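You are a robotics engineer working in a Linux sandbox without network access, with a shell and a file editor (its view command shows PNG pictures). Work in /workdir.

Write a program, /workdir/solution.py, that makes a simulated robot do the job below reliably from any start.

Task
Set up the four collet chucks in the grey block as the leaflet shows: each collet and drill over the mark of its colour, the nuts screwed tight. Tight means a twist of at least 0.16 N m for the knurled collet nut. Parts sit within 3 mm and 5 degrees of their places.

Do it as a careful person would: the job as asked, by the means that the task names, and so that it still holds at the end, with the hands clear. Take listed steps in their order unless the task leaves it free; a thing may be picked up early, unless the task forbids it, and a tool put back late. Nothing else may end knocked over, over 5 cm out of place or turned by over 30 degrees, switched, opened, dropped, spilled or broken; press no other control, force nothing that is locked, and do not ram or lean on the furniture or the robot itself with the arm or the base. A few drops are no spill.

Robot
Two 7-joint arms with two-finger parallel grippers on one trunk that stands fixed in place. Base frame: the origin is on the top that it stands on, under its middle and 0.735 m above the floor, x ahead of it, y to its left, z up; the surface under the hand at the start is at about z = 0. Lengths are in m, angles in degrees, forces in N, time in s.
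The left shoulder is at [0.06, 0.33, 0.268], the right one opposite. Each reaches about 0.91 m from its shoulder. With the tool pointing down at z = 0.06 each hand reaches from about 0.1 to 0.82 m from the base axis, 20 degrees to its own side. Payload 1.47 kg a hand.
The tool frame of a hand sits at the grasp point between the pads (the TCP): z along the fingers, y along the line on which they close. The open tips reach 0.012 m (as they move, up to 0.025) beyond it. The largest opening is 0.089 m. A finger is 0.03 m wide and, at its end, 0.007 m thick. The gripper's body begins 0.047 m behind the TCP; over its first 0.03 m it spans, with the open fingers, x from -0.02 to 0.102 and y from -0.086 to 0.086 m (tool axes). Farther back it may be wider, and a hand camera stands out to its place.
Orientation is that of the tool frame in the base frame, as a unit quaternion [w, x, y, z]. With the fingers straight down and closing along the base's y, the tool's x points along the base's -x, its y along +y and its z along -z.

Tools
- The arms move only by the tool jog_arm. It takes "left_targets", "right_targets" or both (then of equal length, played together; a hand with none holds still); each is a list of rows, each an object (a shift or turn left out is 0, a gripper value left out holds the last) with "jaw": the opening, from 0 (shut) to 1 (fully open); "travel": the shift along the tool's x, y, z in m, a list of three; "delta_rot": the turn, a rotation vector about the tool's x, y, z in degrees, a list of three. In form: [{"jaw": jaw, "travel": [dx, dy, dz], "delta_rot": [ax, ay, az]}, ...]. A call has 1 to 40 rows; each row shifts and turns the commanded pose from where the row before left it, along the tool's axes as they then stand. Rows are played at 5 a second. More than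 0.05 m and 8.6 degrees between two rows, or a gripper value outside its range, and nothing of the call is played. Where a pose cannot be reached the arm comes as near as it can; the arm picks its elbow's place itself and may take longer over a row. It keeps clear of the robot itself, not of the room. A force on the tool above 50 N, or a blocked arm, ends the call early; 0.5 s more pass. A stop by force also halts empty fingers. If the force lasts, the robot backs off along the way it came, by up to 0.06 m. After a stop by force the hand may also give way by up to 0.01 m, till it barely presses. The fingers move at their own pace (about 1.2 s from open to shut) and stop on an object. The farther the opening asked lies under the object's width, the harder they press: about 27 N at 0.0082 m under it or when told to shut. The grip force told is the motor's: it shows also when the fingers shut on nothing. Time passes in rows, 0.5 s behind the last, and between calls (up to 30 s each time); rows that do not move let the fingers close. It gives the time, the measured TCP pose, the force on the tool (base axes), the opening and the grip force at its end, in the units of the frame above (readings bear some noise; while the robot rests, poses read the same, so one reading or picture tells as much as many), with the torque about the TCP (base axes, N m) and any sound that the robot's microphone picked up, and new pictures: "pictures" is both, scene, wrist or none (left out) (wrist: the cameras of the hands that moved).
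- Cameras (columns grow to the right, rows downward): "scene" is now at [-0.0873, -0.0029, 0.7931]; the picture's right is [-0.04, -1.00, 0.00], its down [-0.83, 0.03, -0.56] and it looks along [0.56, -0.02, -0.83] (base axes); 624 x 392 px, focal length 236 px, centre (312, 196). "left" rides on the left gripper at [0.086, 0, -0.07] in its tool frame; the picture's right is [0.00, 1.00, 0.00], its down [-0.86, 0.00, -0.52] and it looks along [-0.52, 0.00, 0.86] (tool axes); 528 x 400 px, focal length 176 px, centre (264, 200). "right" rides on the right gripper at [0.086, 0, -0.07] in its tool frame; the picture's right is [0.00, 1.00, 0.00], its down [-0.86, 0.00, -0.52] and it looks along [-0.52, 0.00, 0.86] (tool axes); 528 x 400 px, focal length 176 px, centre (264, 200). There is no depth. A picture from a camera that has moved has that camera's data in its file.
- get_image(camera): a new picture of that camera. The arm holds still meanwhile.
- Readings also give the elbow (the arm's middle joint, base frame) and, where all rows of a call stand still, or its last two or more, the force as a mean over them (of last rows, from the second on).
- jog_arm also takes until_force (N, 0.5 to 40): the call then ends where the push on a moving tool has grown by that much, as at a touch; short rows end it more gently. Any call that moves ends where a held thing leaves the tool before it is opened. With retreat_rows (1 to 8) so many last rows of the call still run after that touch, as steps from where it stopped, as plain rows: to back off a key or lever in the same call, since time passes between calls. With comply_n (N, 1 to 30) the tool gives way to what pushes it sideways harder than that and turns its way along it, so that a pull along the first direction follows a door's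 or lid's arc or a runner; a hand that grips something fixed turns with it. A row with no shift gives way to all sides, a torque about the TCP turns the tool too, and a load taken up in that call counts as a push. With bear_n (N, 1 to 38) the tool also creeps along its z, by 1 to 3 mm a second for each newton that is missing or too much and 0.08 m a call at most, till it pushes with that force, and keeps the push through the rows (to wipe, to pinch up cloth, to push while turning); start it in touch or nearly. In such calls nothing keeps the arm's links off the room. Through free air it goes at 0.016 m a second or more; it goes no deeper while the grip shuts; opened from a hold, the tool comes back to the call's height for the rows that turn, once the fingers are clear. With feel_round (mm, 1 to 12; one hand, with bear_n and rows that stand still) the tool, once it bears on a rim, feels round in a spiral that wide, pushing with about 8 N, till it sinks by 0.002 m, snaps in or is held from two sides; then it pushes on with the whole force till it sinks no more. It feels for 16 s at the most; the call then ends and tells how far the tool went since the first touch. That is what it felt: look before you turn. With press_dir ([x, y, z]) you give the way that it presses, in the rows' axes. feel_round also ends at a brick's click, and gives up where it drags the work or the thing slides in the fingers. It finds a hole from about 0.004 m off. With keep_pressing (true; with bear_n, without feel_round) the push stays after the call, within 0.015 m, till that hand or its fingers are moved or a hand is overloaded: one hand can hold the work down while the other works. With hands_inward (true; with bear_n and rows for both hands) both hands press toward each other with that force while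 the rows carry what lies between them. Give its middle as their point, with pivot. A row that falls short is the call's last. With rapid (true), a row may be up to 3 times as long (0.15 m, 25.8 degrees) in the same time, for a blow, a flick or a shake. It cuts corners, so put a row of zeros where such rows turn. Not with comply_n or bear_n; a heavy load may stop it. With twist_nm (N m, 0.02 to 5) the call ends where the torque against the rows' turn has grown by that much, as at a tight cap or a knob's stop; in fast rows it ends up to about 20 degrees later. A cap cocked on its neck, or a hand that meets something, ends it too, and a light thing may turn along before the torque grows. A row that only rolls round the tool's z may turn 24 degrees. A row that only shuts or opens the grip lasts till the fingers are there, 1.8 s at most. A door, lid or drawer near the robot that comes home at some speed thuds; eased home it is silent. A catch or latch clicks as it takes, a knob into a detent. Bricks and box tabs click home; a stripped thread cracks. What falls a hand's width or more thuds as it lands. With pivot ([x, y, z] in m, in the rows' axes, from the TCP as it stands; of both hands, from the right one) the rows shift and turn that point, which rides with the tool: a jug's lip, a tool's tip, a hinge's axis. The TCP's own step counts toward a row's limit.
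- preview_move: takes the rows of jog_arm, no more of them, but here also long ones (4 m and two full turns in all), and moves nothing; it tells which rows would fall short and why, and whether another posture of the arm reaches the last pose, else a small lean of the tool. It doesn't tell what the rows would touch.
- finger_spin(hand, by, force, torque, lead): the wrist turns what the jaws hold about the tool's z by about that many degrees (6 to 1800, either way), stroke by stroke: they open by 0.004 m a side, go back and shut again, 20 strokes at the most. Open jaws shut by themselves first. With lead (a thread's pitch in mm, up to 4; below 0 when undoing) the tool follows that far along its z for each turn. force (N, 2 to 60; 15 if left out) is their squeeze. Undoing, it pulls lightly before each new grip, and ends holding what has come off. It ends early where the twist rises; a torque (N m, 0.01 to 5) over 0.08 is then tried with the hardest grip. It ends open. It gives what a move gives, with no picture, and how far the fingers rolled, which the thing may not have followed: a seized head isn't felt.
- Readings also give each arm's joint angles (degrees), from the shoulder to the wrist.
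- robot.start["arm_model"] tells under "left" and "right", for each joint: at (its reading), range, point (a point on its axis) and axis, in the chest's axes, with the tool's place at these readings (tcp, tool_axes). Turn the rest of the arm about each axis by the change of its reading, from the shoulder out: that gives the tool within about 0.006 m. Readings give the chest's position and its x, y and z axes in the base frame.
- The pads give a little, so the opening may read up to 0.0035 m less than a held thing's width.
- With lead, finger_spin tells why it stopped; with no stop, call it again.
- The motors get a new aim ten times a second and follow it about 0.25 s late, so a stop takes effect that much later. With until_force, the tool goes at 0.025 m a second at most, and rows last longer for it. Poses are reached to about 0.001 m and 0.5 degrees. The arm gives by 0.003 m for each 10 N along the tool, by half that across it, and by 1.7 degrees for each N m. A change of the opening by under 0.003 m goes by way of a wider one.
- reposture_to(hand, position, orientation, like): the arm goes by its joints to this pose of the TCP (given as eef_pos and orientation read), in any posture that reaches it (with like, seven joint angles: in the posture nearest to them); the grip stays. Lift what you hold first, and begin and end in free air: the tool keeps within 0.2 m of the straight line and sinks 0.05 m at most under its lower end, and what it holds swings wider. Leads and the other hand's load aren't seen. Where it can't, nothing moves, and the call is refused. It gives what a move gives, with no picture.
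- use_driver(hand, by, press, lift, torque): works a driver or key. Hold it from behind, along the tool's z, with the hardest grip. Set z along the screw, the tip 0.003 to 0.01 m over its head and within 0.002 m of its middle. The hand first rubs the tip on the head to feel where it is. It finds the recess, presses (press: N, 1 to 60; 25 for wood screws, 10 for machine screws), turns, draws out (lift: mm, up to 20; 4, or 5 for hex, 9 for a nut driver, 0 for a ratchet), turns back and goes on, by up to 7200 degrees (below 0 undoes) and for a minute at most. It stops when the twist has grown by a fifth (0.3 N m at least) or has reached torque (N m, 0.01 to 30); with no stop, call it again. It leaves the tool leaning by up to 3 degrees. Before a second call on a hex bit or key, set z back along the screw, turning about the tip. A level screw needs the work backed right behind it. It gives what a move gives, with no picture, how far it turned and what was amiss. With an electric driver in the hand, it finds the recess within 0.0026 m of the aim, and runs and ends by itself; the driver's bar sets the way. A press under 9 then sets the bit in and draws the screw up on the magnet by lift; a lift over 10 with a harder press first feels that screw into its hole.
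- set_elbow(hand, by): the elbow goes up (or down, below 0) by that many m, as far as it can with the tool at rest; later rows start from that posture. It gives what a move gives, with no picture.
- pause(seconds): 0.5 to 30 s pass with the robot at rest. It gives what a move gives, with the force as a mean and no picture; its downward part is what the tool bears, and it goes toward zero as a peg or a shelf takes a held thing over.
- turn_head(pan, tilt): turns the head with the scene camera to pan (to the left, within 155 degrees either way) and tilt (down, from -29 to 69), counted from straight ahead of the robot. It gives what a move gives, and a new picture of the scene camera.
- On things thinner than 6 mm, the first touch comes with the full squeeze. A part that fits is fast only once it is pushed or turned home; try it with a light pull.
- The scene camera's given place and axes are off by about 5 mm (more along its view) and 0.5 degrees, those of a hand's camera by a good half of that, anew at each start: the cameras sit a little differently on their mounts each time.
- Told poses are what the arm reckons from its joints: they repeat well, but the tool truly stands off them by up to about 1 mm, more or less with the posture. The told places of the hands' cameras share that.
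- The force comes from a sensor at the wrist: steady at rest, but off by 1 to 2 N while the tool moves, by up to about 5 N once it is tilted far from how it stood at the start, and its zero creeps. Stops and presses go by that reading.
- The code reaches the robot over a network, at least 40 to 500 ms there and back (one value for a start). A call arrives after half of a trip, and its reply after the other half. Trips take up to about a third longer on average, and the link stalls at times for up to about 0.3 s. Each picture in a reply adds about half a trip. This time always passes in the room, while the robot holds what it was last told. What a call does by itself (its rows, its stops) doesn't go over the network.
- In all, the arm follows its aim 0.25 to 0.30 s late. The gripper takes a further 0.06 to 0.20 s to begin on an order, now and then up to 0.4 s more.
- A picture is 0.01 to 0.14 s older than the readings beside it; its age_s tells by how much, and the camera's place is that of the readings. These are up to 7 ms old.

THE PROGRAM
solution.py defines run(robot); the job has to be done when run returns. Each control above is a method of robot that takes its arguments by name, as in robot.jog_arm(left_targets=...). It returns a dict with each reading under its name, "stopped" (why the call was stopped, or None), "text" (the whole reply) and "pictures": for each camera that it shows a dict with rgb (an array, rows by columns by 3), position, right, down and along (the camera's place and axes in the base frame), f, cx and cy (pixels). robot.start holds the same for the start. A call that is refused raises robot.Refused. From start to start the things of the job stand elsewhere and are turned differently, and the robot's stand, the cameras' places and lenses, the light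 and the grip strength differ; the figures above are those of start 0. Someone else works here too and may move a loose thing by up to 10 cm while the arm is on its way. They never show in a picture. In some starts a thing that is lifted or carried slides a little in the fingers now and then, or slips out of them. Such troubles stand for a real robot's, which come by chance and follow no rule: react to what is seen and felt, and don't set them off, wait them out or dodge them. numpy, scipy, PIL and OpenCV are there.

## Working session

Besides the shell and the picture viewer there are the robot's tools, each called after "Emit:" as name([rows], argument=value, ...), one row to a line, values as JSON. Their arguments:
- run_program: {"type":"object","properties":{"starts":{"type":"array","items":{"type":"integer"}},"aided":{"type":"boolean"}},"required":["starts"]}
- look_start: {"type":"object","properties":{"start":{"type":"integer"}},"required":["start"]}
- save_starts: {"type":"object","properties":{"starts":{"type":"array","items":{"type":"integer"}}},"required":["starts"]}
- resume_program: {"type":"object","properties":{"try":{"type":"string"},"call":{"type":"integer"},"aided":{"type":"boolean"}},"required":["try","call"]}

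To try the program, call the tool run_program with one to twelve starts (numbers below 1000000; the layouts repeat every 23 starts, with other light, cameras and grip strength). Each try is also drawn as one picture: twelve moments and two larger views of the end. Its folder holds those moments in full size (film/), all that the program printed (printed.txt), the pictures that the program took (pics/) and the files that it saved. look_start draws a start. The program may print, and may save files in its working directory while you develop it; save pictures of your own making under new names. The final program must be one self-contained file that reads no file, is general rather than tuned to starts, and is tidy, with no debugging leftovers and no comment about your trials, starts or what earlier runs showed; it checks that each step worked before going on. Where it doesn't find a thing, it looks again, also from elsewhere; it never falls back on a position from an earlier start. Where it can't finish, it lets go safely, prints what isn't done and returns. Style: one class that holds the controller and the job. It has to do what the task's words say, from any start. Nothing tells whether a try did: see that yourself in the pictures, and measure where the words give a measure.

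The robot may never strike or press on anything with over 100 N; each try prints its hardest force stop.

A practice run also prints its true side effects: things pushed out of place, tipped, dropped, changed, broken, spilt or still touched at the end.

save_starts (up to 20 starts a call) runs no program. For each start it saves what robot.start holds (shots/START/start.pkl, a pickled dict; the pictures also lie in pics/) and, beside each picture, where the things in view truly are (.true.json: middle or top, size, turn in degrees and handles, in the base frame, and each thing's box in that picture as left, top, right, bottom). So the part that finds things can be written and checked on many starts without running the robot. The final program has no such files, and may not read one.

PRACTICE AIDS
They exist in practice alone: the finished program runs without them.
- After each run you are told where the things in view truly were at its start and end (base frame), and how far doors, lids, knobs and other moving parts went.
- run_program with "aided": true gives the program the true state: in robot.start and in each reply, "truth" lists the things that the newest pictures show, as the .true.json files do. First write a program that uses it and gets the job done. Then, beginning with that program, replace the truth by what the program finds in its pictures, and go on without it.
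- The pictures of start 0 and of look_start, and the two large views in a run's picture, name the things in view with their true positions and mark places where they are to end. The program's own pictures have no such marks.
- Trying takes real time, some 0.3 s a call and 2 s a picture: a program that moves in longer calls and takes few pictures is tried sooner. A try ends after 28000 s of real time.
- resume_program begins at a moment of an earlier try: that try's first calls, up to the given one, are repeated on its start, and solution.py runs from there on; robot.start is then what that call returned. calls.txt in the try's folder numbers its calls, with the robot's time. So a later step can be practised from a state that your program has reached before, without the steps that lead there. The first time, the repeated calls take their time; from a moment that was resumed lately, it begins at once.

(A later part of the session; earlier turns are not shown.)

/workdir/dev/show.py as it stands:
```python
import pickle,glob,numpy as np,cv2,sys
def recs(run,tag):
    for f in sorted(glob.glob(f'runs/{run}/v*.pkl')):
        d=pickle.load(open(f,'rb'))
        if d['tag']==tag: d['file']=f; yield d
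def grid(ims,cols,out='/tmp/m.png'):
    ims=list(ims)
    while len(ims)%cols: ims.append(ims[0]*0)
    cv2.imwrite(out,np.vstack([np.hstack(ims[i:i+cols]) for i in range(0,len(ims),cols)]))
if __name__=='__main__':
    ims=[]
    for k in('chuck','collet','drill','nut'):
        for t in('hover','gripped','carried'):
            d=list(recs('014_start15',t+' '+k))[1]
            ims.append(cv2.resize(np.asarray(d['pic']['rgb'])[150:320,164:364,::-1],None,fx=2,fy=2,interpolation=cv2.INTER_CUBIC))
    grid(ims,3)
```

```bash
cd /workdir && for s in 1 14; do echo "=== $s"; grep -E "DROP|TROUBLE|stock|put down|dragged|picked nut" runs/024_start$s/log.txt | cut -c1-230 | awk 'NR<=70'; done
```

```text
=== 1
  64   93.4 stock 11.52 {('chuck', None): 1} []
  93  149.0 DROP chuck None [539.45, -209.65, 130.1] []
  93  149.0 TROUBLE <run_path>.Trouble: stopped: the held thing left the tool; the commanded pose is now the measured one ['set_all', 'bring', 'bring', 'bring', 'set_in', 'insert', 'travel', 'move']
 106  167.5 stock 2.26 {} []
 134  214.4 DROP chuck None [416.95, -92.95, 129.5] [([0.372, -0.179, 0.02], 90)]
 134  214.4 TROUBLE <run_path>.Trouble: stopped: the held thing left the tool; the commanded pose is now the measured one ['set_all', 'bring', 'bring', 'bring', 'set_in', 'insert', 'travel', 'move']
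 147  234.0 stock 20.34 {} [('chuck', None, [415.0, -183.0, 19.0], [-0.99, 0.11, -0.0])]
 158  272.8 TROUBLE <run_path>.Trouble: there is no free spot to put it on ['set_all', 'bring', 'bring', 'bring', 'free_spot']
 171  298.4 stock 26.21 {} [('chuck', None, [411.0, -181.0, 19.0], [-1.0, 0.06, -0.0])]
 195  373.9 dragged True chuck [363.0, -178.0, 19.0] [[460.0, 400.0, 230.0, 180.0, 0.0], [326.0, -188.0, 80.0, 195.0, 0.0]]
 205  386.0 stock 21.73 {} [('chuck', None, [411.0, -181.0, 19.0], [-1.0, 0.06, -0.0])]
 212  426.5 dragged True chuck [363.0, -178.0, 19.0] [[460.0, 400.0, 230.0, 180.0, 0.0], [326.0, -188.0, 80.0, 195.0, 0.0]]
 222  438.7 stock 19.9 {} [('chuck', None, [411.0, -182.0, 19.0], [-1.0, 0.06, -0.0])]
 229  476.8 dragged True chuck [363.0, -179.0, 19.0] [[460.0, 400.0, 230.0, 180.0, 0.0], [326.0, -188.0, 80.0, 195.0, 0.0]]
 239  490.5 stock 21.21 {} [('chuck', None, [411.0, -181.0, 19.0], [-1.0, 0.06, -0.0])]
 246  530.2 dragged True chuck [363.0, -178.0, 19.0] [[460.0, 400.0, 230.0, 180.0, 0.0], [326.0, -188.0, 80.0, 195.0, 0.0]]
 256  542.3 stock 19.51 {} [('chuck', None, [411.0, -182.0, 20.0], [-1.0, 0.06, -0.0])]
 328  670.6 TROUBLE <run_path>.Trouble: stopped in row 1 (left hand): the held thing left the tool; the commanded pose is now the measured one ['set_all', 'bring', 'bring', 'bring', 'set_in', 'insert', 'travel', 'move']
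 340  685.9 stock 0.47 {} []
 351  704.1 TROUBLE <run_path>.Trouble: stopped in row 2 (left hand): the held thing left the tool; the commanded pose is now the measured one ['set_all', 'bring', 'bring', 'bring', 'set_in', 'insert', 'travel', 'move']
 364  720.9 stock 6.35 {} [('collet', 'red', [559.0, 224.0, 9.0], [0.04, -0.99, 0.13])]
 397  781.2 DROP collet yellow [468.81, 410.26, 128.6] [([0.463, 0.379, 0.012], 82)]
 397  781.2 TROUBLE <run_path>.Trouble: stopped: the held thing left the tool; the commanded pose is now the measured one ['set_all', 'bring', 'bring', 'bring', 'set_in', 'insert', 'travel', 'move']
 409  799.0 stock 3.97 {} [('collet', 'yellow', [460.0, 397.0, 12.0], [0.03, -1.0, 0.02])]
 444  860.9 DROP collet green [545.4, 302.25, 128.6] [([0.545, 0.335, 0.012], 82)]
 444  860.9 TROUBLE <run_path>.Trouble: stopped: the held thing left the tool; the commanded pose is now the measured one ['set_all', 'bring', 'bring', 'bring', 'set_in', 'insert', 'travel', 'move']
 457  878.8 stock 7.58 {} [('collet', 'green', [546.0, 319.0, 8.0], [-0.03, 0.99, 0.16])]
 545 1033.2 DROP drill green [350.15, 328.3, 159.7] [([0.351, 0.328, 0.056], 0)]
 545 1033.2 TROUBLE <run_path>.Trouble: stopped: the held thing left the tool; the commanded pose is now the measured one ['set_all', 'bring', 'bring', 'bring', 'set_in', 'insert', 'travel', 'move']
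 558 1050.7 stock 0.35 {} []
 588 1099.8 DROP drill blue [366.15, 288.0, 178.4] [([0.35, 0.339, 0.086], 0)]
 588 1099.8 TROUBLE <run_path>.Trouble: stopped: the held thing left the tool; the commanded pose is now the measured one ['set_all', 'bring', 'bring', 'bring', 'set_in', 'insert', 'travel', 'move']
 600 1117.1 stock 4.88 {} [('drill', 'blue', [349.0, 340.0, 31.0], [0.0, -0.0, 1.0])]
 628 1169.2 picked nut left [532.0, 122.0, 9.0, 170.0, -27.0] slant -26.93 40.8 [20.9, 43.2, 0.4, 79.6, 4.8, 83.7, 9.6]
 632 1172.2 DROP nut None [532.17, 121.92, 94.16] []
 632 1172.2 TROUBLE <run_path>.Trouble: stopped: the held thing left the tool; the commanded pose is now the measured one ['set_all', 'bring', 'bring', 'bring', 'set_in', 'insert', 'travel', 'move']
 646 1192.8 stock 0.58 {} []
 657 1211.3 picked nut left [520.0, 125.0, 9.0, 170.0, -27.0] slant -27.19 41.1 [20.3, 40.5, 1.5, 84.3, 4.2, 81.9, 10.1]
 672 1243.2 picked nut left [548.0, 49.0, 9.0, 250.0, -27.0] slant -27.0 42.0 [19.6, 29.8, 0.7, 105.8, 35.7, 50.2, 65.5]
 676 1249.0 DROP nut None [425.76, 75.15, 200.42] [([2.887, 0.495, -0.714], 90)]
 685 1262.5 TROUBLE <run_path>.Trouble: it does not sit in its seat ['set_all', 'bring', 'bring', 'bring', 'set_in', 'check_seat']
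 706 1296.3 stock 10.93 {('nut', None): 1} []
 727 1339.6 stock 11.21 {('nut', None): 1} []
 745 1376.2 stock 11.56 {('nut', None): 1} []
 763 1413.6 stock 15.29 {('nut', None): 1} []
 781 1456.9 stock 17.82 {('nut', None): 1} []
 799 1499.2 stock 20.68 {('nut', None): 1} []
 809 1536.7 picked nut left [467.0, 12.0, 9.0, 180.0, -27.0] slant -27.08 41.7 [30.6, 39.4, 0.9, 86.8, 13.4, 77.7, 25.6]
 828 1575.4 picked nut right [483.0, -76.0, 9.0, 200.0, -27.0] slant -27.24 41.7 [27.3, 38.8, 2.0, 87.2, 2.9, 80.8, 8.1]
 832 1579.4 DROP nut None [483.24, -76.07, 193.57] [([0.5, -0.078, 0.012], 180)]
 832 1579.4 TROUBLE <run_path>.Trouble: stopped: the held thing left the tool; the commanded pose is now the measured one ['set_all', 'bring', 'bring', 'bring', 'set_in', 'insert', 'travel', 'move']
 843 1595.3 stock 7.86 {('nut', None): 1} []
 859 1628.4 stock 10.7 {('nut', None): 1} []
 875 1662.0 stock 11.11 {('nut', None): 1} []
 895 1702.0 stock 16.16 {('nut', None): 1} []
 905 1729.7 stock 18.04 {('nut', None): 1} []
 913 1756.1 stock 16.86 {('nut', None): 1} []
 927 1796.2 TROUBLE <run_path>.Trouble: it is no longer where it was seen ['set_all', 'bring', 'bring', 'bring', 'pick', 'pick', 'pick', 'come_round']
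 938 1808.8 stock 10.99 {('nut', None): 1} []
 954 1845.4 stock 10.0 {('nut', None): 1} []
 970 1879.4 stock 9.11 {('nut', None): 1} []
 990 1918.1 stock 15.06 {('nut', None): 1} []
1000 1943.7 stock 16.59 {('nut', None): 1} []
1008 1968.6 stock 19.98 {('nut', None): 1} []
1019 2007.5 TROUBLE <run_path>.Trouble: it is no longer where it was seen ['set_all', 'bring', 'bring', 'bring', 'pick', 'pick', 'pick', 'come_round']
1030 2021.3 stock 9.28 {('nut', None): 1} []
1046 2056.2 stock 8.01 {('nut', None): 1} []
1062 2087.6 stock 9.78 {('nut', None): 1} []
1082 2129.3 stock 10.95 {('nut', None): 1} []
1092 2152.0 stock 13.08 {('nut', None): 1} []
=== 14
  64   87.2 stock 12.14 {} []
  77  117.1 DROP chuck None [451.8, 13.4, 129.7] [([0.543, -0.037, 0.02], 90)]
  77  117.1 TROUBLE <run_path>.Trouble: stopped: the held thing left the tool; the commanded pose is now the measured one ['set_all', 'bring', 'bring', 'bring', 'set_in', 'insert', 'travel', 'move']
  95  143.4 stock 24.21 {} [('chuck', None, [501.0, -27.0, 19.0], [0.97, -0.23, 0.01])]
 108  186.2 put down [545.0, 400.0, 16.0, 108.0, 11.0]
 111  196.7 TROUBLE <run_path>.Trouble: the left hand met something on its way down ['set_all', 'bring', 'bring', 'bring', 'put_down', 'put_down', 'travel']
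 111  196.7 put down [545.0, 400.0, 16.0, 108.0, 11.0]
 128  218.5 stock 22.43 {} [('chuck', None, [481.0, 400.0, 18.0], [-0.37, -0.93, 0.01])]
 140  259.6 put down [520.0, 400.0, 14.0, 269.0, 47.0]
 143  268.1 TROUBLE <run_path>.Trouble: the left hand met something on its way down ['set_all', 'bring', 'bring', 'bring', 'put_down', 'put_down', 'travel']
 143  268.1 put down [520.0, 400.0, 14.0, 269.0, 47.0]
 160  292.4 stock 20.71 {} [('chuck', None, [520.0, 441.0, 19.0], [-0.06, -1.0, 0.01])]
 307  549.5 DROP collet blue [444.55, 258.2, 128.2] [([0.429, 0.279, 0.012], 82)]
 307  549.5 TROUBLE <run_path>.Trouble: stopped: the held thing left the tool; the commanded pose is now the measured one ['set_all', 'bring', 'bring', 'bring', 'set_in', 'insert', 'travel', 'move']
 319  566.4 stock 8.38 {} [('collet', 'blue', [446.0, 279.0, 9.0], [-0.99, -0.02, 0.14])]
 329  589.7 put down [470.0, 280.0, 5.0, 93.0, -4.0]
 343  612.8 stock 0.36 {} [('collet', 'blue', [473.0, 258.0, 9.0], [-0.11, 0.98, 0.15])]
 413  723.9 DROP drill green [361.2, 291.9, 178.1] [([0.361, 0.292, 0.056], 0)]
 413  723.9 TROUBLE <run_path>.Trouble: stopped: the held thing left the tool; the commanded pose is now the measured one ['set_all', 'bring', 'bring', 'bring', 'set_in', 'insert', 'travel', 'move']
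 425  740.0 stock 0.41 {} []
 454  782.7 DROP drill blue [342.8, 365.14, 159.0] [([0.342, 0.366, 0.059], 0)]
 454  782.7 TROUBLE <run_path>.Trouble: stopped: the held thing left the tool; the commanded pose is now the measured one ['set_all', 'bring', 'bring', 'bring', 'set_in', 'insert', 'travel', 'move']
 466  797.2 stock 0.2 {} []
 495  841.9 picked nut left [483.0, 151.0, 9.0, 170.0, -27.0] slant -27.07 41.6 [21.4, 32.2, -1.2, 98.2, 5.3, 76.4, 7.6]
 499  847.1 DROP nut None [409.9, 153.61, 205.76] [([1.585, 0.3, -0.723], 180)]
 508  859.6 TROUBLE <run_path>.Trouble: it does not sit in its seat ['set_all', 'bring', 'bring', 'bring', 'set_in', 'check_seat']
 523  875.1 stock 8.25 {('nut', None): 1} []
 544  914.2 stock 7.35 {('nut', None): 1} []
 562  949.0 stock 10.3 {('nut', None): 1} []
 580  986.4 stock 11.0 {('nut', None): 1} []
 598 1025.7 stock 12.56 {('nut', None): 1} []
 611 1053.5 stock 14.88 {('nut', None): 1} []
 624 1091.4 picked nut left [510.0, 78.0, 9.0, 240.0, -27.0] slant -27.22 40.8 [16.5, 25.5, 2.2, 112.1, 32.7, 53.2, 56.0]
 642 1123.9 picked nut left [529.0, 10.0, 9.0, 250.0, -27.0] slant -27.12 41.9 [22.7, 29.2, 2.6, 107.3, 36.3, 47.2, 68.9]
 646 1127.2 DROP nut None [528.75, 9.97, 135.02] []
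 646 1127.2 TROUBLE <run_path>.Trouble: stopped: the held thing left the tool; the commanded pose is now the measured one ['set_all', 'bring', 'bring', 'bring', 'set_in', 'insert', 'travel', 'move']
 666 1158.7 stock 8.07 {('nut', None): 1} []
 689 1202.5 stock 14.69 {('nut', None): 1} []
 709 1249.3 stock 12.66 {('nut', None): 1} []
 729 1287.5 stock 16.09 {('nut', None): 1} []
 746 1327.7 stock 15.99 {('nut', None): 1} []
 764 1364.8 stock 15.77 {('nut', None): 1} []
 774 1397.6 picked nut left [527.0, 10.0, 9.0, 250.0, -27.0] slant -26.95 41.9 [22.2, 29.0, 3.3, 107.6, 35.6, 46.8, 69.4]
 794 1437.1 picked nut right [552.0, -116.0, 9.0, 190.0, -27.0] slant -27.09 41.9 [20.8, 47.7, 0.3, 71.8, 4.8, 87.0, 9.8]
 798 1442.6 DROP nut None [409.45, 2.79, 193.88] [([0.466, -0.082, 0.02], 91)]
 807 1455.1 TROUBLE <run_path>.Trouble: it does not sit in its seat ['set_all', 'bring', 'bring', 'bring', 'set_in', 'check_seat']
 820 1467.3 stock 13.08 {('nut', None): 1} [('nut', None, [457.0, -75.0, 20.0], [0.85, -0.53, 0.0])]
 841 1512.8 stock 15.65 {('nut', None): 1} [('nut', None, [457.0, -75.0, 19.0], [0.85, -0.53, -0.0])]
 859 1553.1 stock 15.52 {('nut', None): 1} [('nut', None, [457.0, -75.0, 19.0], [0.85, -0.53, -0.0])]
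 879 1596.6 stock 17.16 {('nut', None): 1} [('nut', None, [457.0, -75.0, 19.0], [0.85, -0.53, -0.0])]
 897 1635.5 stock 17.05 {('nut', None): 1} [('nut', None, [457.0, -75.0, 19.0], [0.85, -0.53, -0.0])]
 905 1660.7 stock 19.67 {('nut', None): 1} [('nut', None, [457.0, -75.0, 19.0], [0.85, -0.53, -0.0])]
 915 1702.1 dragged True nut [467.0, -82.0, 19.0] [[460.0, 400.0, 230.0, 180.0, 0.0], [485.0, -82.0, 80.0, 180.0, 0.0]]
 924 1711.1 stock 9.97 {('nut', None): 1} [('nut', None, [456.0, -76.0, 20.0], [0.89, -0.46, 0.0])]
 940 1745.0 stock 8.06 {('nut', None): 1} [('nut', None, [456.0, -76.0, 21.0], [0.89, -0.45, 0.01])]
 957 1774.9 stock 13.6 {('nut', None): 1} [('nut', None, [456.0, -76.0, 21.0], [0.89, -0.45, 0.01])]
 975 1812.8 stock 14.67 {('nut', None): 1} [('nut', None, [456.0, -76.0, 21.0], [0.89, -0.45, 0.01])]
 987 1841.0 stock 14.52 {('nut', None): 1} [('nut', None, [456.0, -76.0, 21.0], [0.89, -0.45, 0.01])]
 995 1863.5 stock 14.29 {('nut', None): 1} [('nut', None, [456.0, -76.0, 21.0], [0.89, -0.45, 0.01])]
1005 1899.3 dragged True nut [467.0, -81.0, 21.0] [[460.0, 400.0, 230.0, 180.0, 0.0], [485.0, -81.0, 80.0, 180.0, 0.0]]
1014 1908.4 stock 9.72 {('nut', None): 1} [('nut', None, [456.0, -76.0, 20.0], [0.89, -0.45, 0.0])]
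1030 1940.6 stock 7.84 {('nut', None): 1} [('nut', None, [456.0, -76.0, 19.0], [0.9, -0.44, 0.01])]
1047 1970.7 stock 15.51 {('nut', None): 1} [('nut', None, [456.0, -76.0, 19.0], [0.9, -0.44, 0.01])]
1065 2009.5 stock 14.82 {('nut', None): 1} [('nut', None, [456.0, -76.0, 19.0], [0.9, -0.44, 0.01])]
1077 2036.5 stock 12.71 {('nut', None): 1} [('nut', None, [456.0, -76.0, 19.0], [0.9, -0.44, 0.01])]
1085 2056.6 stock 17.61 {('nut', None): 1} [('nut', None, [456.0, -76.0, 19.0], [0.9, -0.44, 0.01])]
1095 2095.9 dragged True nut [467.0, -82.0, 19.0] [[460.0, 400.0, 230.0, 180.0, 0.0], [485.0, -82.0, 80.0, 180.0, 0.0]]
1104 2104.8 stock 6.48 {('nut', None): 1} [('nut', None, [456.0, -76.0, 19.0], [0.9, -0.43, 0.0])]
1120 2133.4 stock 6.55 {('nut', None): 1} [('nut', None, [456.0, -77.0, 19.0], [0.91, -0.42, 0.01])]
1137 2165.0 stock 11.68 {('nut', None): 1} [('nut', None, [456.0, -77.0, 19.0], [0.91, -0.42, 0.01])]
```

```bash
cd /workdir && for f in runs/*/log.txt; do awk -v f=$f '/== bring/{b=$5" "$6} /picked/{t=$2} /TROUBLE/ && (/stopped in row.*left the tool/ || /slipped/){print f, $1, b, "dt", $2-t}' $f; done | head -60; ls runs | wc -l
```

```text
runs/014_start7/log.txt 133.6  dt 0
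runs/020_start121/log.txt 75 chuck blue dt 2.2
runs/020_start121/log.txt 200 collet yellow dt 2.1
runs/020_start136/log.txt 167 collet yellow dt 0.9
runs/022_start15/log.txt 346 chuck red dt 0.8
runs/023_start15/log.txt 164 collet yellow dt 3.1
runs/023_start17/log.txt 74 chuck blue dt 3.6
runs/023_start17/log.txt 528 collet red dt 0.9
runs/023_start18/log.txt 218 collet blue dt 1
runs/023_start18/log.txt 265 collet blue dt 1.2
runs/024_start1/log.txt 328 collet red dt 1
runs/024_start1/log.txt 351 collet red dt 1.1
runs/024_start1/log.txt 3739 nut red dt 301.5
60
```

```bash
cd /workdir && awk '$1>=188 && $1<=214' runs/024_start1/log.txt | grep -v -E "blobs|spot|sight" | cut -c1-220; sed -n 186,197p runs/024_start1/calls.txt | cut -c1-400; echo; awk '$1>=832 && $1<=927' runs/024_start1/log.txt | cut -c1-220 | head -60
```

```text
 188  355.6 == bring chuck red v051
 195  373.9 dragged True chuck [363.0, -178.0, 19.0] [[460.0, 400.0, 230.0, 180.0, 0.0], [326.0, -188.0, 80.0, 195.0, 0.0]]
 205  386.0 stock 21.73 {} [('chuck', None, [411.0, -181.0, 19.0], [-1.0, 0.06, -0.0])]
 205  386.0 == bring chuck red v055
 212  426.5 dragged True chuck [363.0, -178.0, 19.0] [[460.0, 400.0, 230.0, 180.0, 0.0], [326.0, -188.0, 80.0, 195.0, 0.0]]
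186 352.3 s jog_arm
187 354.3 s jog_arm
188 355.6 s jog_arm
189 357.3 s jog_arm
190 359.2 s reposture_to
191 360.9 s jog_arm
192 363.9 s jog_arm
193 368.3 s jog_arm
194 372.3 s jog_arm
195 373.9 s jog_arm
196 375.5 s jog_arm
197 377.0 s reposture_to

 832 1579.4 DROP nut None [483.24, -76.07, 193.57] [([0.5, -0.078, 0.012], 180)]
 832 1579.4 TROUBLE <run_path>.Trouble: stopped: the held thing left the tool; the commanded pose is now the measured one ['set_all', 'bring', 'bring', 'bring', 'set_in', 'insert', 'travel', 'move']
 833 1583.3 == recovered v189
 843 1595.3 blobs dark [0.45, 0.24, 0.19, 0.13, 0.09]
 843 1595.3 spot nut None [(0.59, 42), (0.28, 9), (0.0, 0), (0.0, 0)]
 843 1595.3 blobs dark [0.31, 0.28, 0.24, 0.22]
 843 1595.3 spot nut None [(0.32, 20), (0.3, 18)]
 843 1595.3 stock 7.86 {('nut', None): 1} []
 847 1610.6 leaflet 11.420000076293945
 859 1628.4 sight nut None [0.8, 0.2, 0.1] 0.52 43.33 1.0 err [-0.1, 0.2, -0.3] tilt 180 yaw -28.0
 859 1628.4 blobs dark [0.27, 0.24, 0.14, 0.13]
 859 1628.4 spot nut None [(0.25, 17), (0.18, 10), (0.0, 0)]
 859 1628.4 blobs dark [0.27, 0.25, 0.25, 0.24]
 859 1628.4 spot nut None [(0.35, 27), (0.33, 27), (0.25, 9)]
 859 1628.4 stock 10.7 {('nut', None): 1} []
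 875 1662.0 sight nut None [0.0, 0.1, 0.1] 0.53 43.67 1.0 err [-0.1, 0.3, -0.2] tilt 180 yaw -28.0
 875 1662.0 blobs dark [0.29, 0.27, 0.14, 0.14]
 875 1662.0 spot nut None [(0.25, 17), (0.21, 10)]
 875 1662.0 blobs dark [0.3, 0.29, 0.27, 0.26]
 875 1662.0 spot nut None [(0.26, 23), (0.24, 11)]
 875 1662.0 stock 11.11 {('nut', None): 1} []
 895 1702.0 sight nut None [-0.0, 0.0, 0.1] 0.53 43.67 1.0 err [-0.1, 0.3, -0.0] tilt 180 yaw -28.0
 895 1702.0 blobs dark [0.31, 0.29, 0.16, 0.15]
 895 1702.0 spot nut None [(0.4, 11), (0.23, 8), (0.21, 10)]
 895 1702.0 blobs dark [0.31, 0.31, 0.3, 0.26]
 895 1702.0 spot nut None [(0.32, 27), (0.25, 15), (0.24, 11)]
 895 1702.0 stock 16.16 {('nut', None): 1} []
 905 1729.7 sight nut None [-0.0, 0.0, 0.1] 0.54 44.33 1.0 err [-0.1, 0.3, 0.1] tilt 180 yaw -28.0
 905 1729.7 blobs dark [0.29, 0.28, 0.22, 0.18]
 905 1729.7 spot nut None [(0.3, 17), (0.21, 10), (0.21, 7), (0.08, 8)]
 905 1729.7 blobs dark [0.3, 0.3, 0.28, 0.26]
 905 1729.7 spot nut None [(0.34, 19), (0.32, 27), (0.31, 21), (0.25, 15), (0.24, 11)]
 905 1729.7 stock 18.04 {('nut', None): 1} []
 913 1756.1 sight nut None [-0.0, -0.0, 0.1] 0.54 44.33 1.0 err [-0.1, 0.3, 0.2] tilt 180 yaw -28.0
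 913 1756.1 blobs dark [0.29, 0.2, 0.18, 0.17]
 913 1756.1 spot nut None [(0.25, 16), (0.21, 10), (0.13, 5), (0.09, 9)]
 913 1756.1 blobs dark [0.3, 0.3, 0.26, 0.25]
 913 1756.1 spot nut None [(0.35, 27), (0.33, 26), (0.32, 27), (0.31, 21), (0.25, 15), (0.24, 11)]
 913 1756.1 stock 16.86 {('nut', None): 1} []
 913 1756.1 == bring nut yellow v213
 921 1788.8 sight nut None [-1.0, -0.7, 0.0] 0.47 54.0 1.0 err [-1.1, -0.4, 0.2] tilt 180 yaw -28.0
 924 1792.6 sight nut None [8.3, 8.4, -0.0] 0.49 69.0 1.0 err [7.1, 8.0, 0.2] tilt 180 yaw -28.0
 927 1796.2 sight nut None [-2.0, -4.9, -0.1] 0.37 41.0 1.0 err [5.1, 3.1, 0.2] tilt 180 yaw -28.0
 927 1796.2 TROUBLE <run_path>.Trouble: it is no longer where it was seen ['set_all', 'bring', 'bring', 'bring', 'pick', 'pick', 'pick', 'come_round']
```

```bash
cd /workdir && for s in 2 3 11; do echo "=== $s"; grep -E "DROP|TROUBLE|stock|put down|dragged|picked collet" runs/024_start$s/log.txt | sed -e "s/\['set_all.*//" -e 's/<run_path>.Trouble: //' | cut -c1-200 | awk '/DROP collet/{on=1} /DROP nut/{on=0} on' | head -48; done
```

```text
=== 2
 250  422.9 DROP collet red [433.34, 64.39, 128.1] [([0.475, 0.117, 0.012], 82)]
 250  422.9 TROUBLE stopped: the held thing left the tool; the commanded pose is now the measured one 
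 270  451.6 stock 9.28 {} [('collet', 'red', [459.0, 110.0, 8.0], [0.9, 0.4, 0.17])]
 279  477.1 put down [570.0, 69.0, 10.0, 73.0, -27.0]
 302  515.4 stock 0.36 {} [('collet', 'red', [459.0, 110.0, 8.0], [0.9, 0.41, 0.15])]
 314  537.0 picked collet left [478.0, 118.0, 12.0, 24.0, 45.0] slant -37.17 25.9 [12.4, 41.9, 0.4, 87.8, 24.9, 89.0, -152.5]
 330  565.8 picked collet left [489.0, 340.0, 18.0, 170.0, 0.0] slant 0.12 25.7 [-1.0, 6.0, -0.2, 136.6, 0.2, 37.4, -11.7]
 334  569.8 DROP collet yellow [460.51, 218.8, 128.3] [([0.491, 0.43, 0.018], 180)]
 334  569.8 TROUBLE stopped: the held thing left the tool; the commanded pose is now the measured one 
 346  583.6 stock 3.23 {('collet', 'yellow'): 1} []
 360  606.5 stock 7.31 {('collet', 'yellow'): 1} []
 378  643.1 stock 9.16 {('collet', 'yellow'): 1} []
 396  681.6 stock 8.63 {('collet', 'yellow'): 1} []
 409  706.2 stock 9.89 {('collet', 'yellow'): 1} []
 417  723.8 stock 10.7 {('collet', 'yellow'): 1} []
 417  723.8 TROUBLE it was not found 
 431  755.1 picked collet left [554.0, 374.0, 18.0, 170.0, 0.0] slant -0.12 25.7 [-7.1, 16.7, 2.1, 121.6, -1.0, 41.8, -14.5]
 435  758.6 DROP collet green [532.75, 331.9, 128.3] [([0.552, 0.374, 0.018], 0)]
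 435  758.6 TROUBLE stopped: the held thing left the tool; the commanded pose is now the measured one 
 447  774.6 stock 5.01 {('collet', 'yellow'): 1} []
 457  795.9 picked collet left [552.0, 374.0, 18.0, 170.0, 0.0] slant -0.01 25.7 [-6.0, 16.3, 1.0, 122.3, -0.3, 41.4, -14.7]
 475  824.9 picked collet left [526.0, 290.0, 18.0, 170.0, 0.0] slant 0.0 25.7 [4.2, 12.0, 0.7, 128.1, -0.3, 39.8, -4.9]
 479  827.8 DROP collet blue [525.8, 289.8, 128.8] [([0.526, 0.29, 0.018], 0)]
 479  827.8 TROUBLE stopped: the held thing left the tool; the commanded pose is now the measured one 
 491  843.4 stock 4.45 {('collet', 'yellow'): 1} []
 501  864.1 picked collet left [526.0, 290.0, 18.0, 170.0, 0.0] slant 0.12 25.7 [3.7, 12.0, 1.3, 128.3, -0.3, 39.6, -5.0]
 519  886.1 stock 4.98 {} [('collet', 'yellow', [490.0, 431.0, 33.0], [0.02, -0.04, -1.0])]
 530  907.6 picked collet left [490.0, 429.0, 15.0, 180.0, -3.0] slant 176.02 24.0 [-12.0, 9.9, -0.7, 131.1, -0.9, 41.8, -11.8]
 530  907.6 TROUBLE there is no free spot to put it on 
 543  932.9 stock 3.69 {('collet', 'yellow'): 1} []
 557  955.6 stock 8.14 {('collet', 'yellow'): 1} []
 565  973.2 stock 10.35 {('collet', 'yellow'): 1} []
 578  998.8 stock 10.33 {('collet', 'yellow'): 1} []
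 586 1018.1 stock 11.17 {('collet', 'yellow'): 1} []
 594 1039.5 stock 11.39 {('collet', 'yellow'): 1} []
 594 1039.5 TROUBLE it was not found 
 627 1103.6 DROP drill green [347.76, 212.31, 178.94] [([0.306, 0.304, 0.056], 0)]
 627 1103.6 TROUBLE stopped: the held thing left the tool; the commanded pose is now the measured one 
 639 1118.2 stock 9.63 {('collet', 'yellow'): 1} [('drill', 'green', [322.0, 259.0, 5.0], [0.4, -0.92, 0.0])]
 648 1143.8 TROUBLE it is no longer where it was seen 
 659 1161.3 stock 9.46 {('collet', 'yellow'): 1} [('drill', 'green', [321.0, 258.0, 4.0], [0.46, -0.89, 0.0])]
 668 1187.5 TROUBLE it is no longer where it was seen 
 680 1202.0 stock 11.84 {('collet', 'yellow'): 1} [('drill', 'green', [322.0, 259.0, 5.0], [0.4, -0.92, 0.0])]
 691 1232.8 put down [420.0, 309.0, 3.0, 97.0, 4.0]
 727 1289.0 stock 5.88 {('collet', 'yellow'): 1} [('drill', 'green', [424.0, 263.0, 4.0], [-0.12, 0.99, -0.0])]
=== 3
 284  454.7 DROP collet yellow [452.7, 140.15, 128.3] [([0.448, 0.25, 0.018], 180)]
 284  454.7 TROUBLE stopped: the held thing left the tool; the commanded pose is now the measured one 
 296  469.5 stock 5.17 {} [('collet', 'yellow', [450.0, 249.0, 35.0], [-0.0, -0.0, -1.0])]
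 307  492.8 picked collet left [450.0, 248.0, 16.0, 120.0, -18.0] slant 161.95 23.8 [20.2, 10.6, -1.9, 129.3, -14.5, 54.5, -31.9]
 307  492.8 TROUBLE there is no free spot to put it on 
 320  517.1 stock 8.77 {('collet', 'yellow'): 1} []
 334  545.1 stock 9.53 {('collet', 'yellow'): 1} []
 342  563.8 stock 11.69 {('collet', 'yellow'): 1} []
 355  592.6 stock 9.02 {('collet', 'yellow'): 1} []
 363  610.7 stock 9.5 {('collet', 'yellow'): 1} []
 371  627.8 stock 10.71 {('collet', 'yellow'): 1} []
 371  627.8 TROUBLE it was not found 
 380  652.2 TROUBLE it is no longer where it was seen 
 391  665.3 stock 3.47 {} [('collet', 'yellow', [451.0, 251.0, 35.0], [0.0, 0.0, -1.0])]
 402  683.8 picked collet left [515.0, 384.0, 18.0, 170.0, 0.0] slant 0.11 25.7 [-9.2, 10.6, 2.3, 130.3, -0.4, 39.0, -16.7]
 422  713.2 picked collet left [440.0, 273.0, 18.0, 120.0, 0.0] slant -0.07 25.7 [7.4, -1.4, 1.3, 145.7, -0.2, 35.6, -51.0]
 440  735.3 stock 6.39 {('collet', 'yellow'): 1} []
 459  771.4 stock 6.92 {('collet', 'yellow'): 1} []
 477  805.2 stock 8.13 {('collet', 'yellow'): 1} []
 495  839.5 stock 10.9 {('collet', 'yellow'): 1} []
 513  872.0 stock 12.15 {('collet', 'yellow'): 1} []
 526  897.7 stock 15.18 {('collet', 'yellow'): 1} []
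 526  897.7 TROUBLE it was not found 
 561  967.3 DROP drill green [404.35, 122.25, 178.4] [([0.353, 0.138, 0.005], 90)]
 561  967.3 TROUBLE stopped: the held thing left the tool; the commanded pose is now the measured one 
 574  982.8 stock 14.13 {('collet', 'yellow'): 1} [('drill', 'green', [357.0, 188.0, 2.0], [-0.13, -0.99, 0.07])]
 574  982.8 dragged False drill [352.0, 146.0, 5.0] [[460.0, 215.0, 170.0, 180.0, 0.0], [460.0, -320.0, 230.0, 180.0, 0.0]]
 574  982.8 TROUBLE there is no room to take it 
 609 1045.9 stock 11.1 {('collet', 'yellow'): 1} [('drill', 'green', [357.0, 188.0, 2.0], [-0.14, -0.99, 0.07])]
 609 1045.9 dragged False drill [352.0, 145.0, 5.0] [[460.0, 215.0, 170.0, 180.0, 0.0], [460.0, -320.0, 230.0, 180.0, 0.0]]
 609 1045.9 TROUBLE there is no room to take it 
 625 1076.7 stock 9.24 {('collet', 'yellow'): 1} [('drill', 'green', [357.0, 187.0, 2.0], [-0.14, -0.99, 0.07])]
 625 1076.7 dragged False drill [351.0, 144.0, 5.0] [[460.0, 215.0, 170.0, 180.0, 0.0], [460.0, -320.0, 230.0, 180.0, 0.0]]
 625 1076.7 TROUBLE there is no room to take it 
 675 1168.4 stock 8.42 {('collet', 'yellow'): 1} [('drill', 'green', [357.0, 188.0, 2.0], [-0.14, -0.99, 0.07])]
 694 1206.2 stock 8.67 {('collet', 'yellow'): 1} [('drill', 'green', [356.0, 188.0, 2.0], [-0.12, -0.99, 0.07])]
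 702 1223.4 stock 6.98 {('collet', 'yellow'): 1} [('drill', 'green', [356.0, 188.0, 3.0], [-0.12, -0.99, 0.07])]
 720 1257.3 stock 10.85 {('collet', 'yellow'): 1} [('drill', 'green', [346.0, 103.0, 9.0], [0.11, 0.99, -0.07])]
 737 1289.5 stock 13.56 {('collet', 'yellow'): 1} [('drill', 'green', [346.0, 103.0, 9.0], [0.11, 0.99, -0.07])]
 750 1318.1 stock 16.15 {('collet', 'yellow'): 1} [('drill', 'green', [356.0, 188.0, 4.0], [-0.12, -0.99, 0.07])]
 750 1318.1 TROUBLE it was not found 
 770 1358.9 stock 10.06 {('collet', 'yellow'): 1} [('drill', 'green', [356.0, 188.0, 4.0], [-0.11, -0.99, 0.06])]
 789 1399.2 stock 12.68 {('collet', 'yellow'): 1} [('drill', 'green', [356.0, 188.0, 4.0], [-0.11, -0.99, 0.06])]
 797 1419.1 stock 10.45 {('collet', 'yellow'): 1} [('drill', 'green', [356.0, 188.0, 4.0], [-0.12, -0.99, 0.06])]
 815 1453.9 stock 11.27 {('collet', 'yellow'): 1} [('drill', 'green', [356.0, 188.0, 4.0], [-0.12, -0.99, 0.06])]
 832 1487.0 stock 16.36 {('collet', 'yellow'): 1} [('drill', 'green', [356.0, 188.0, 5.0], [-0.12, -0.99, 0.06])]
 845 1517.3 stock 17.67 {('collet', 'yellow'): 1} [('drill', 'green', [356.0, 188.0, 5.0], [-0.12, -0.99, 0.06])]
 845 1517.3 TROUBLE it was not found 
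=== 11
 165  253.1 DROP collet red [477.81, 102.3, 128.3] [([0.47, 0.143, 0.012], 82)]
 165  253.1 TROUBLE stopped: the held thing left the tool; the commanded pose is now the measured one 
 185  286.5 stock 8.31 {} [('collet', 'red', [485.0, 137.0, 9.0], [-0.93, 0.34, 0.16])]
 185  286.5 dragged False collet [457.0, 147.0, 13.0] [[460.0, 215.0, 170.0, 180.0, 0.0], [460.0, -320.0, 230.0, 180.0, 0.0]]
 185  286.5 TROUBLE there is no room to take it 
 196  315.5 picked collet left [444.0, 396.0, 18.0, 170.0, 0.0] slant 0.01 25.2 [-8.6, -0.6, -1.1, 144.6, 0.1, 36.0, -19.9]
 200  320.5 DROP collet yellow [422.25, 149.45, 128.1] [([0.544, 0.22, 0.012], 82)]
 200  320.5 TROUBLE stopped: the held thing left the tool; the commanded pose is now the measured one 
 213  337.0 stock 9.79 {} [('collet', 'red', [487.0, 138.0, 9.0], [-0.94, 0.29, 0.15]), ('collet', 'yellow', [562.0, 222.0, 10.0], [-0.98, -0.16, 0.09])]
 222  362.6 picked collet left [541.0, 219.0, 5.0, 189.0, 0.0] slant -84.53 25.2 [13.1, 17.9, -0.1, 122.6, 0.2, 39.6, 21.8]
 222  362.6 put down [545.0, 400.0, 6.0, 108.0, -4.0]
 237  388.7 stock 0.4 {} [('collet', 'red', [487.0, 138.0, 9.0], [-0.94, 0.29, 0.15]), ('collet', 'yellow', [554.0, 379.0, 9.0], [-0.35, 0.93, 0.15])]
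 248  407.1 picked collet left [547.0, 398.0, 12.0, 111.0, 45.0] slant -37.13 25.2 [-23.7, 23.7, -3.3, 120.5, 57.3, 58.9, -137.3]
 264  435.7 picked collet left [538.0, 314.0, 18.0, 170.0, 0.0] slant -0.14 25.5 [4.3, 13.8, -2.3, 125.7, 0.7, 40.6, -8.3]
 268  438.3 DROP collet green [537.66, 313.45, 104.6] [([0.517, 0.297, 0.012], 82)]
 268  438.3 TROUBLE stopped: the held thing left the tool; the commanded pose is now the measured one 
 280  453.6 stock 8.2 {} [('collet', 'red', [487.0, 138.0, 9.0], [-0.94, 0.29, 0.15]), ('collet', 'green', [530.0, 307.0, 9.0], [-0.75, -0.64, 0.16])]
 291  479.6 picked collet left [515.0, 295.0, 12.0, 223.0, 42.0] slant -40.44 25.2 [-0.6, 8.1, 17.0, 143.2, -85.4, 37.1, 134.1]
 310  508.2 picked collet left [577.0, 165.0, 18.0, 170.0, 0.0] slant -0.12 25.5 [17.1, 24.2, 0.6, 110.2, -0.2, 45.7, 7.6]
 314  511.5 DROP collet blue [529.24, 161.3, 127.7] [([0.476, 0.126, -0.723], 82)]
 314  511.5 TROUBLE stopped: the held thing left the tool; the commanded pose is now the measured one 
 327  527.8 stock 5.53 {('collet', 'blue'): 1} [('collet', 'red', [486.0, 138.0, 9.0], [-0.93, 0.32, 0.15])]
 346  561.8 stock 8.05 {('collet', 'blue'): 1} [('collet', 'red', [485.0, 137.0, 9.0], [-0.92, 0.36, 0.16])]
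 364  597.0 stock 9.62 {('collet', 'blue'): 1} [('collet', 'red', [486.0, 138.0, 9.0], [-0.94, 0.3, 0.15])]
 382  631.0 stock 10.82 {('collet', 'blue'): 1} [('collet', 'red', [487.0, 138.0, 10.0], [-0.95, 0.3, 0.13])]
 399  665.4 stock 10.9 {('collet', 'blue'): 1} [('collet', 'red', [487.0, 138.0, 10.0], [-0.95, 0.3, 0.12])]
 412  692.9 stock 11.02 {('collet', 'blue'): 1} [('collet', 'red', [487.0, 138.0, 10.0], [-0.95, 0.29, 0.11])]
 412  692.9 TROUBLE it was not found 
 426  721.5 stock 4.6 {('collet', 'blue'): 1} [('collet', 'red', [487.0, 138.0, 11.0], [-0.95, 0.3, 0.11])]
 426  721.5 dragged False collet [459.0, 147.0, 14.0] [[460.0, 215.0, 170.0, 180.0, 0.0], [460.0, -320.0, 230.0, 180.0, 0.0]]
 426  721.5 TROUBLE there is no room to take it 
 436  737.3 stock 4.86 {('collet', 'blue'): 1} [('collet', 'red', [487.0, 139.0, 11.0], [-0.96, 0.27, 0.11])]
 455  767.6 stock 7.0 {('collet', 'blue'): 1} [('collet', 'red', [487.0, 138.0, 11.0], [-0.95, 0.29, 0.1])]
 473  799.9 stock 8.49 {('collet', 'blue'): 1} [('collet', 'red', [487.0, 138.0, 11.0], [-0.95, 0.3, 0.09])]
 491  833.0 stock 8.75 {('collet', 'blue'): 1} [('collet', 'red', [487.0, 138.0, 11.0], [-0.95, 0.3, 0.09])]
 508  865.0 stock 10.22 {('collet', 'blue'): 1} [('collet', 'red', [487.0, 138.0, 11.0], [-0.95, 0.3, 0.08])]
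 521  891.2 stock 13.64 {('collet', 'blue'): 1} [('collet', 'red', [487.0, 138.0, 11.0], [-0.95, 0.29, 0.08])]
 521  891.2 TROUBLE it was not found 
 535  924.4 stock 5.23 {('collet', 'blue'): 1} [('collet', 'red', [487.0, 138.0, 11.0], [-0.96, 0.28, 0.07])]
 545  945.7 put down [520.0, 220.0, 10.0, 167.0, -27.0]
 559  967.1 stock 5.18 {('collet', 'blue'): 1} [('collet', 'red', [488.0, 142.0, 11.0], [-0.97, 0.24, 0.08])]
 567  985.5 TROUBLE it is no longer where it was seen 
 578  999.6 stock 11.6 {('collet', 'blue'): 1} [('collet', 'red', [487.0, 139.0, 9.0], [-0.93, 0.33, 0.16])]
 585 1028.9 dragged True collet [459.0, 149.0, 13.0] [[477.0, 149.0, 65.0, 180.0, 0.0], [460.0, -320.0, 230.0, 180.0, 0.0]]
 666 1159.3 stock 14.77 {('collet', 'blue'): 1} [('collet', 'red', [486.0, 136.0, 8.0], [-0.87, 0.46, 0.16])]
 673 1191.2 dragged True collet [461.0, 150.0, 13.0] [[479.0, 150.0, 66.0, 180.0, 0.0], [460.0, -320.0, 230.0, 180.0, 0.0]]
 682 1200.4 stock 10.56 {('collet', 'blue'): 1} [('collet', 'red', [489.0, 139.0, 8.0], [-0.93, 0.33, 0.16])]
 690 1222.9 TROUBLE it is no longer where it was seen 
```

```bash
cd /workdir && cat dev/off.py dev/snap.py dev/ed.py; for f in runs/02[34]_*/log.txt; do awk '$1<70 && / spot /' $f | awk '{printf "%s %s ", $4, $5; for(i=6;i<=NF;i+=2) printf "%s", $i; printf " | "}' | tr -d '[(' | sed 's/collet/c/g;s/drill/d/g;s/None//g' | cut -c1-330; echo; done
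```

```text
"""offline helpers"""
import pickle,glob,sys,time,os
sys.path.insert(0,'/workdir/dev')
exec(''.join(open(f).read() for f in sorted(glob.glob('/workdir/src/*.py'))))
from show import grid
np.set_printoptions(precision=2,suppress=True,linewidth=200)
CN={'six':'red','eight':'yellow','ten':'green','twelve':'blue'}
def job(d):
    J=ChuckSetter.__new__(ChuckSetter); J.state=d['state']; J.mount={h:d['mount'] for h in SIDE}; J.held={h:None for h in SIDE}; J.order=COLOURS; J.parts=[]; J.boxes={}; J.block=None; J.leaflet=None
    if d['block'] is not None: J.set_block(d['block'])
    return J
def view(J,d): J.state=d['state']; return J.view_of(d['hand'],d['pic'])
def tparts(d):
    o=[]
    for t in d['truth']:
        k=t['name'].split()[-1]
        if k in('chuck','collet','drill','nut'): o.append(dict(kind=k,colour=CN.get(t['name'].split()[0]),foot=np.array(t['centre'])-[0,0,t['size'][2]/2+0.0005*(k in('collet','nut') and t['centre'][2]<.03)],axes=about('z',t['yaw']),identity=object(),tilt=t['tilt'],centre=np.array(t['centre']),yaw=t['yaw']))
    return o
def tboxes(J,d):
    for t in d['truth']:
        if t['name'].split()[-1] in('board','block'): J.boxes[t['name']]=(np.array(t['centre'][:2]),t['yaw'],np.array(t['size'][:2])/2,t['foot_top_z'][1])
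def recs(pat,tags=None):
    for f in sorted(glob.glob(f'/workdir/runs/{pat}/v*.pkl')):
        d=pickle.load(open(f,'rb')); d['file']=f[14:]
        if tags is None or d['tag'] in tags: yield d
def draw(J,v,parts,half=50,scale=4,at=None):
    c=J.project(v,parts[0]['foot']+parts[0]['axes']@pieces(parts[0]['kind'],parts[0]['colour'])[0][2].mean(0) if at is None else at).round().astype(int)
    M=np.float32([[scale,0,scale*(half-c[0])],[0,scale,scale*(half-c[1])]])
    im=cv2.warpAffine(np.clip(v['rgb'][...,::-1]*1.2,0,255).astype(np.uint8),M,(2*half*scale,)*2,flags=cv2.INTER_CUBIC)
    for p in parts:
        a,n,ch=J.outline(v,pieces(p['kind'],p['colour']),p['foot'],p['axes']); px=J.project(v,p['foot']+a@p['axes'].T)
        for q in px: cv2.circle(im,tuple(((q-c+half)*scale).round().astype(int).tolist()),1,(255,0,255),-1)
    return im
def job2(d):
    J=ChuckSetter.__new__(ChuckSetter); J.__dict__.update(d['self']); J.state=d['state']
    if 'boxes' in d['self']: J.fixtures={k:(*b[:3],0,b[3]) for k,b in J.boxes.items()}
    return J
def rec(run,n): 
    d=pickle.load(open('/workdir/runs/%s/v%03d.pkl'%(run,n),'rb')); J=job2(d); return d,J,view(J,d)
import sys
print('SNAP=%r'%open(sys.argv[1],'rb').read()); print(open(sys.argv[2]).read())
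def sub(f,*pairs):
    f='/workdir/'+f; s=open(f).read()
    for a,b in pairs:
        assert s.count(a)==1,(f,a,s.count(a))
        s=s.replace(a,b)
    open(f,'w').write(s)
def method(f,name,new):
    import re
    f='/workdir/'+f; s=open(f).read()
    a=s.index('    def %s('%name); m=re.search(r'\n\n    (def |@|# ---)',s[a:]); b=a+m.start()+1 if m else len(s)
    open(f,'w').write(s[:a]+new.lstrip('\n')+s[b:] if new else s[:a]+s[b+1:])
chuck  0.84,0.84,0.82,0.81,0.77,0.76, | nut  0.86,0.81,0.8,0.78,0.42,0.27, | d red 0.26,0.24,0.2,0.17, | d yellow 0.59,0.29,0.22,0.19, | d green 0.21,0.2,0.15, | d blue 0.65,0.28,0.27,0.2, | c red 0.94, | c yellow 0.93, | c green 0.88, | c blue 0.89,0.45,0.24, | 

chuck  0.84,0.83,0.81,0.81,0.8,0.8, | nut  0.84,0.84,0.82,0.76,0.24,0.2, | d red 0.69,0.21,0.2,0.16, | d yellow 0.61,0.27,0.27,0.24, | d green 0.71,0.24,0.22,0.15, | d blue 0.71,0.25,0.14,0.13, | c red 0.95, | c yellow 0.89, | c green 0.9, | c blue 0.86, | 

chuck  0.86,0.86,0.82,0.82,0.82,0.82, | nut  0.84,0.83,0.8,0.63,0.29,0.22, | d red 0.7,0.28,0.27,0.25, | d yellow 0.62,0.22,0.21,0.17, | d green 0.69,0.2,0.16,0.15, | d blue 0.73,0.22,0.2,0.17, | c red 0.85, | c yellow 0.94, | c green 0.93, | c blue 0.89, | 

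chuck  0.83,0.82,0.82,0.81,0.81,0.8, | nut  0.85,0.82,0.77,0.75,0.5,0.34, | d red 0.75,0.25,0.25,0.25, | d yellow 0.73,0.35,0.24,0.23, | d green 0.74,0.35,0.32,0.3, | d blue 0.78,0.34,0.28, | c red 0.96, | c yellow 0.96, | c green 0.96, | c blue 0.9, | 

chuck  0.82,0.82,0.8,0.79,0.78,0.77, | nut  0.87,0.86,0.86,0.84,0.31,0.26, | d red 0.7,0.25,0.22,0.19, | d yellow 0.64,0.33,0.28,0.23, | d green 0.68,0.25,0.18,0.14, | d blue 0.78,0.23,0.23, | c red 0.92, | c yellow 0.95, | c green 0.91, | c blue 0.92, | 

chuck  0.84,0.84,0.82,0.82,0.81,0.81, | nut  0.88,0.88,0.86,0.78,0.34,0.27, | d red 0.71,0.23,0.23,0.23, | d yellow 0.62,0.25,0.25,0.24, | d green 0.72,0.31,0.3,0.19, | d blue 0.76,0.26,0.24,0.21, | c red 0.95, | c yellow 0.94, | c green 0.93, | c blue 0.89, | 

chuck  0.8,0.78,0.77,0.76,0.75,0.75, | nut  0.82,0.81,0.8,0.73,0.29,0.15, | d red 0.7,0.22,0.21,0.18, | d yellow 0.71,0.28,0.25,0.22, | d green 0.74,0.25,0.21,0.2, | d blue 0.78,0.25,0.22,0.21, | c red 0.98, | c yellow 0.96, | c green 0.95, | c blue 0.92, | 

chuck  0.84,0.83,0.82,0.8,0.76,0.76, | nut  0.81,0.77,0.72,0.68,0.37,0.26, | d red 0.63,0.25,0.21,0.16, | d yellow 0.56,0.27,0.27,0.24, | d green 0.67,0.23,0.22,0.17, | d blue 0.71,0.23,0.21,0.19, | c red 0.92, | c yellow 0.92, | c green 0.91, | c blue 0.88, | 

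chuck  0.86,0.86,0.83,0.83,0.79,0.78, | nut  0.86,0.86,0.77,0.72,0.32,0.21, | c red 0.94,0.23, | c yellow 0.97,0.31, | c green 0.9,0.17, | c blue 0.78,0.2, | d red 0.68, | d yellow 0.65,0.4,0.3,0.23, | d green 0.64, | d blue 0.8, | 

chuck  0.83,0.82,0.81,0.81,0.8,0.8, | nut  0.86,0.83,0.77,0.75,0.36,0.34, | c red 0.87,0.26, | c yellow 0.92,0.2, | c green 0.86,0.14, | c blue 0.89,0.23, | d red 0.64, | d yellow 0.55,0.27, | d green 0.61, | d blue 0.71, | 

chuck  0.81,0.8,0.79,0.78,0.74,0.72, | nut  0.84,0.83,0.81,0.77,0.37,0.28, | c red 0.92, | c yellow 0.94,0.28, | c green 0.97,0.24, | c blue 0.9,0.27, | d red 0.63, | d yellow 0.63,0.38,0.32,0.27, | d green 0.72, | d blue 0.69, | 

chuck  0.75,0.74,0.73,0.73,0.72,0.72, | nut  0.78,0.76,0.74,0.65,0.31,0.24, | c red 0.88,0.16, | c yellow 0.9,0.19, | c green 0.82,0.18, | c blue 0.9,0.18, | d red 0.7, | d yellow 0.63, | d green 0.58, | d blue 0.63, | 

chuck  0.88,0.87,0.86,0.85,0.82,0.82, | nut  1.0,0.88,0.85,0.8,0.74,0.31, | c red 0.95,0.28, | c yellow 0.93,0.27, | c green 0.9,0.19, | c blue 0.92,0.36, | d red 0.76, | d yellow 0.76,0.39, | d green 0.73, | d blue 0.79, | 

chuck  0.79,0.78,0.77,0.75,0.74,0.72, | nut  0.73,0.67,0.63,0.62,0.36,0.31, | c red 0.89, | c yellow 0.87,0.2, | c green 0.83,0.12, | c blue 0.87,0.21, | d red 0.56, | d yellow 0.55,0.4, | d green 0.55, | d blue 0.66, | 

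chuck  0.84,0.84,0.83,0.83,0.83,0.82, | nut  0.87,0.86,0.83,0.8,0.35,0.29, | c red 0.98,0.24, | c yellow 0.95,0.32, | c green 0.94,0.22, | c blue 0.85,0.24, | d red 0.69, | d yellow 0.69,0.43,0.23, | d green 0.71, | d blue 0.75, | 

chuck  0.84,0.83,0.81,0.8,0.79,0.78, | nut  0.82,0.81,0.78,0.78,0.29,0.12, | c red 0.95, | c yellow 0.91,0.17, | c green 0.85,0.26, | c blue 0.78,0.24, | d red 0.69, | d yellow 0.65,0.38,0.33,0.24, | d green 0.64, | d blue 0.7, | 
```

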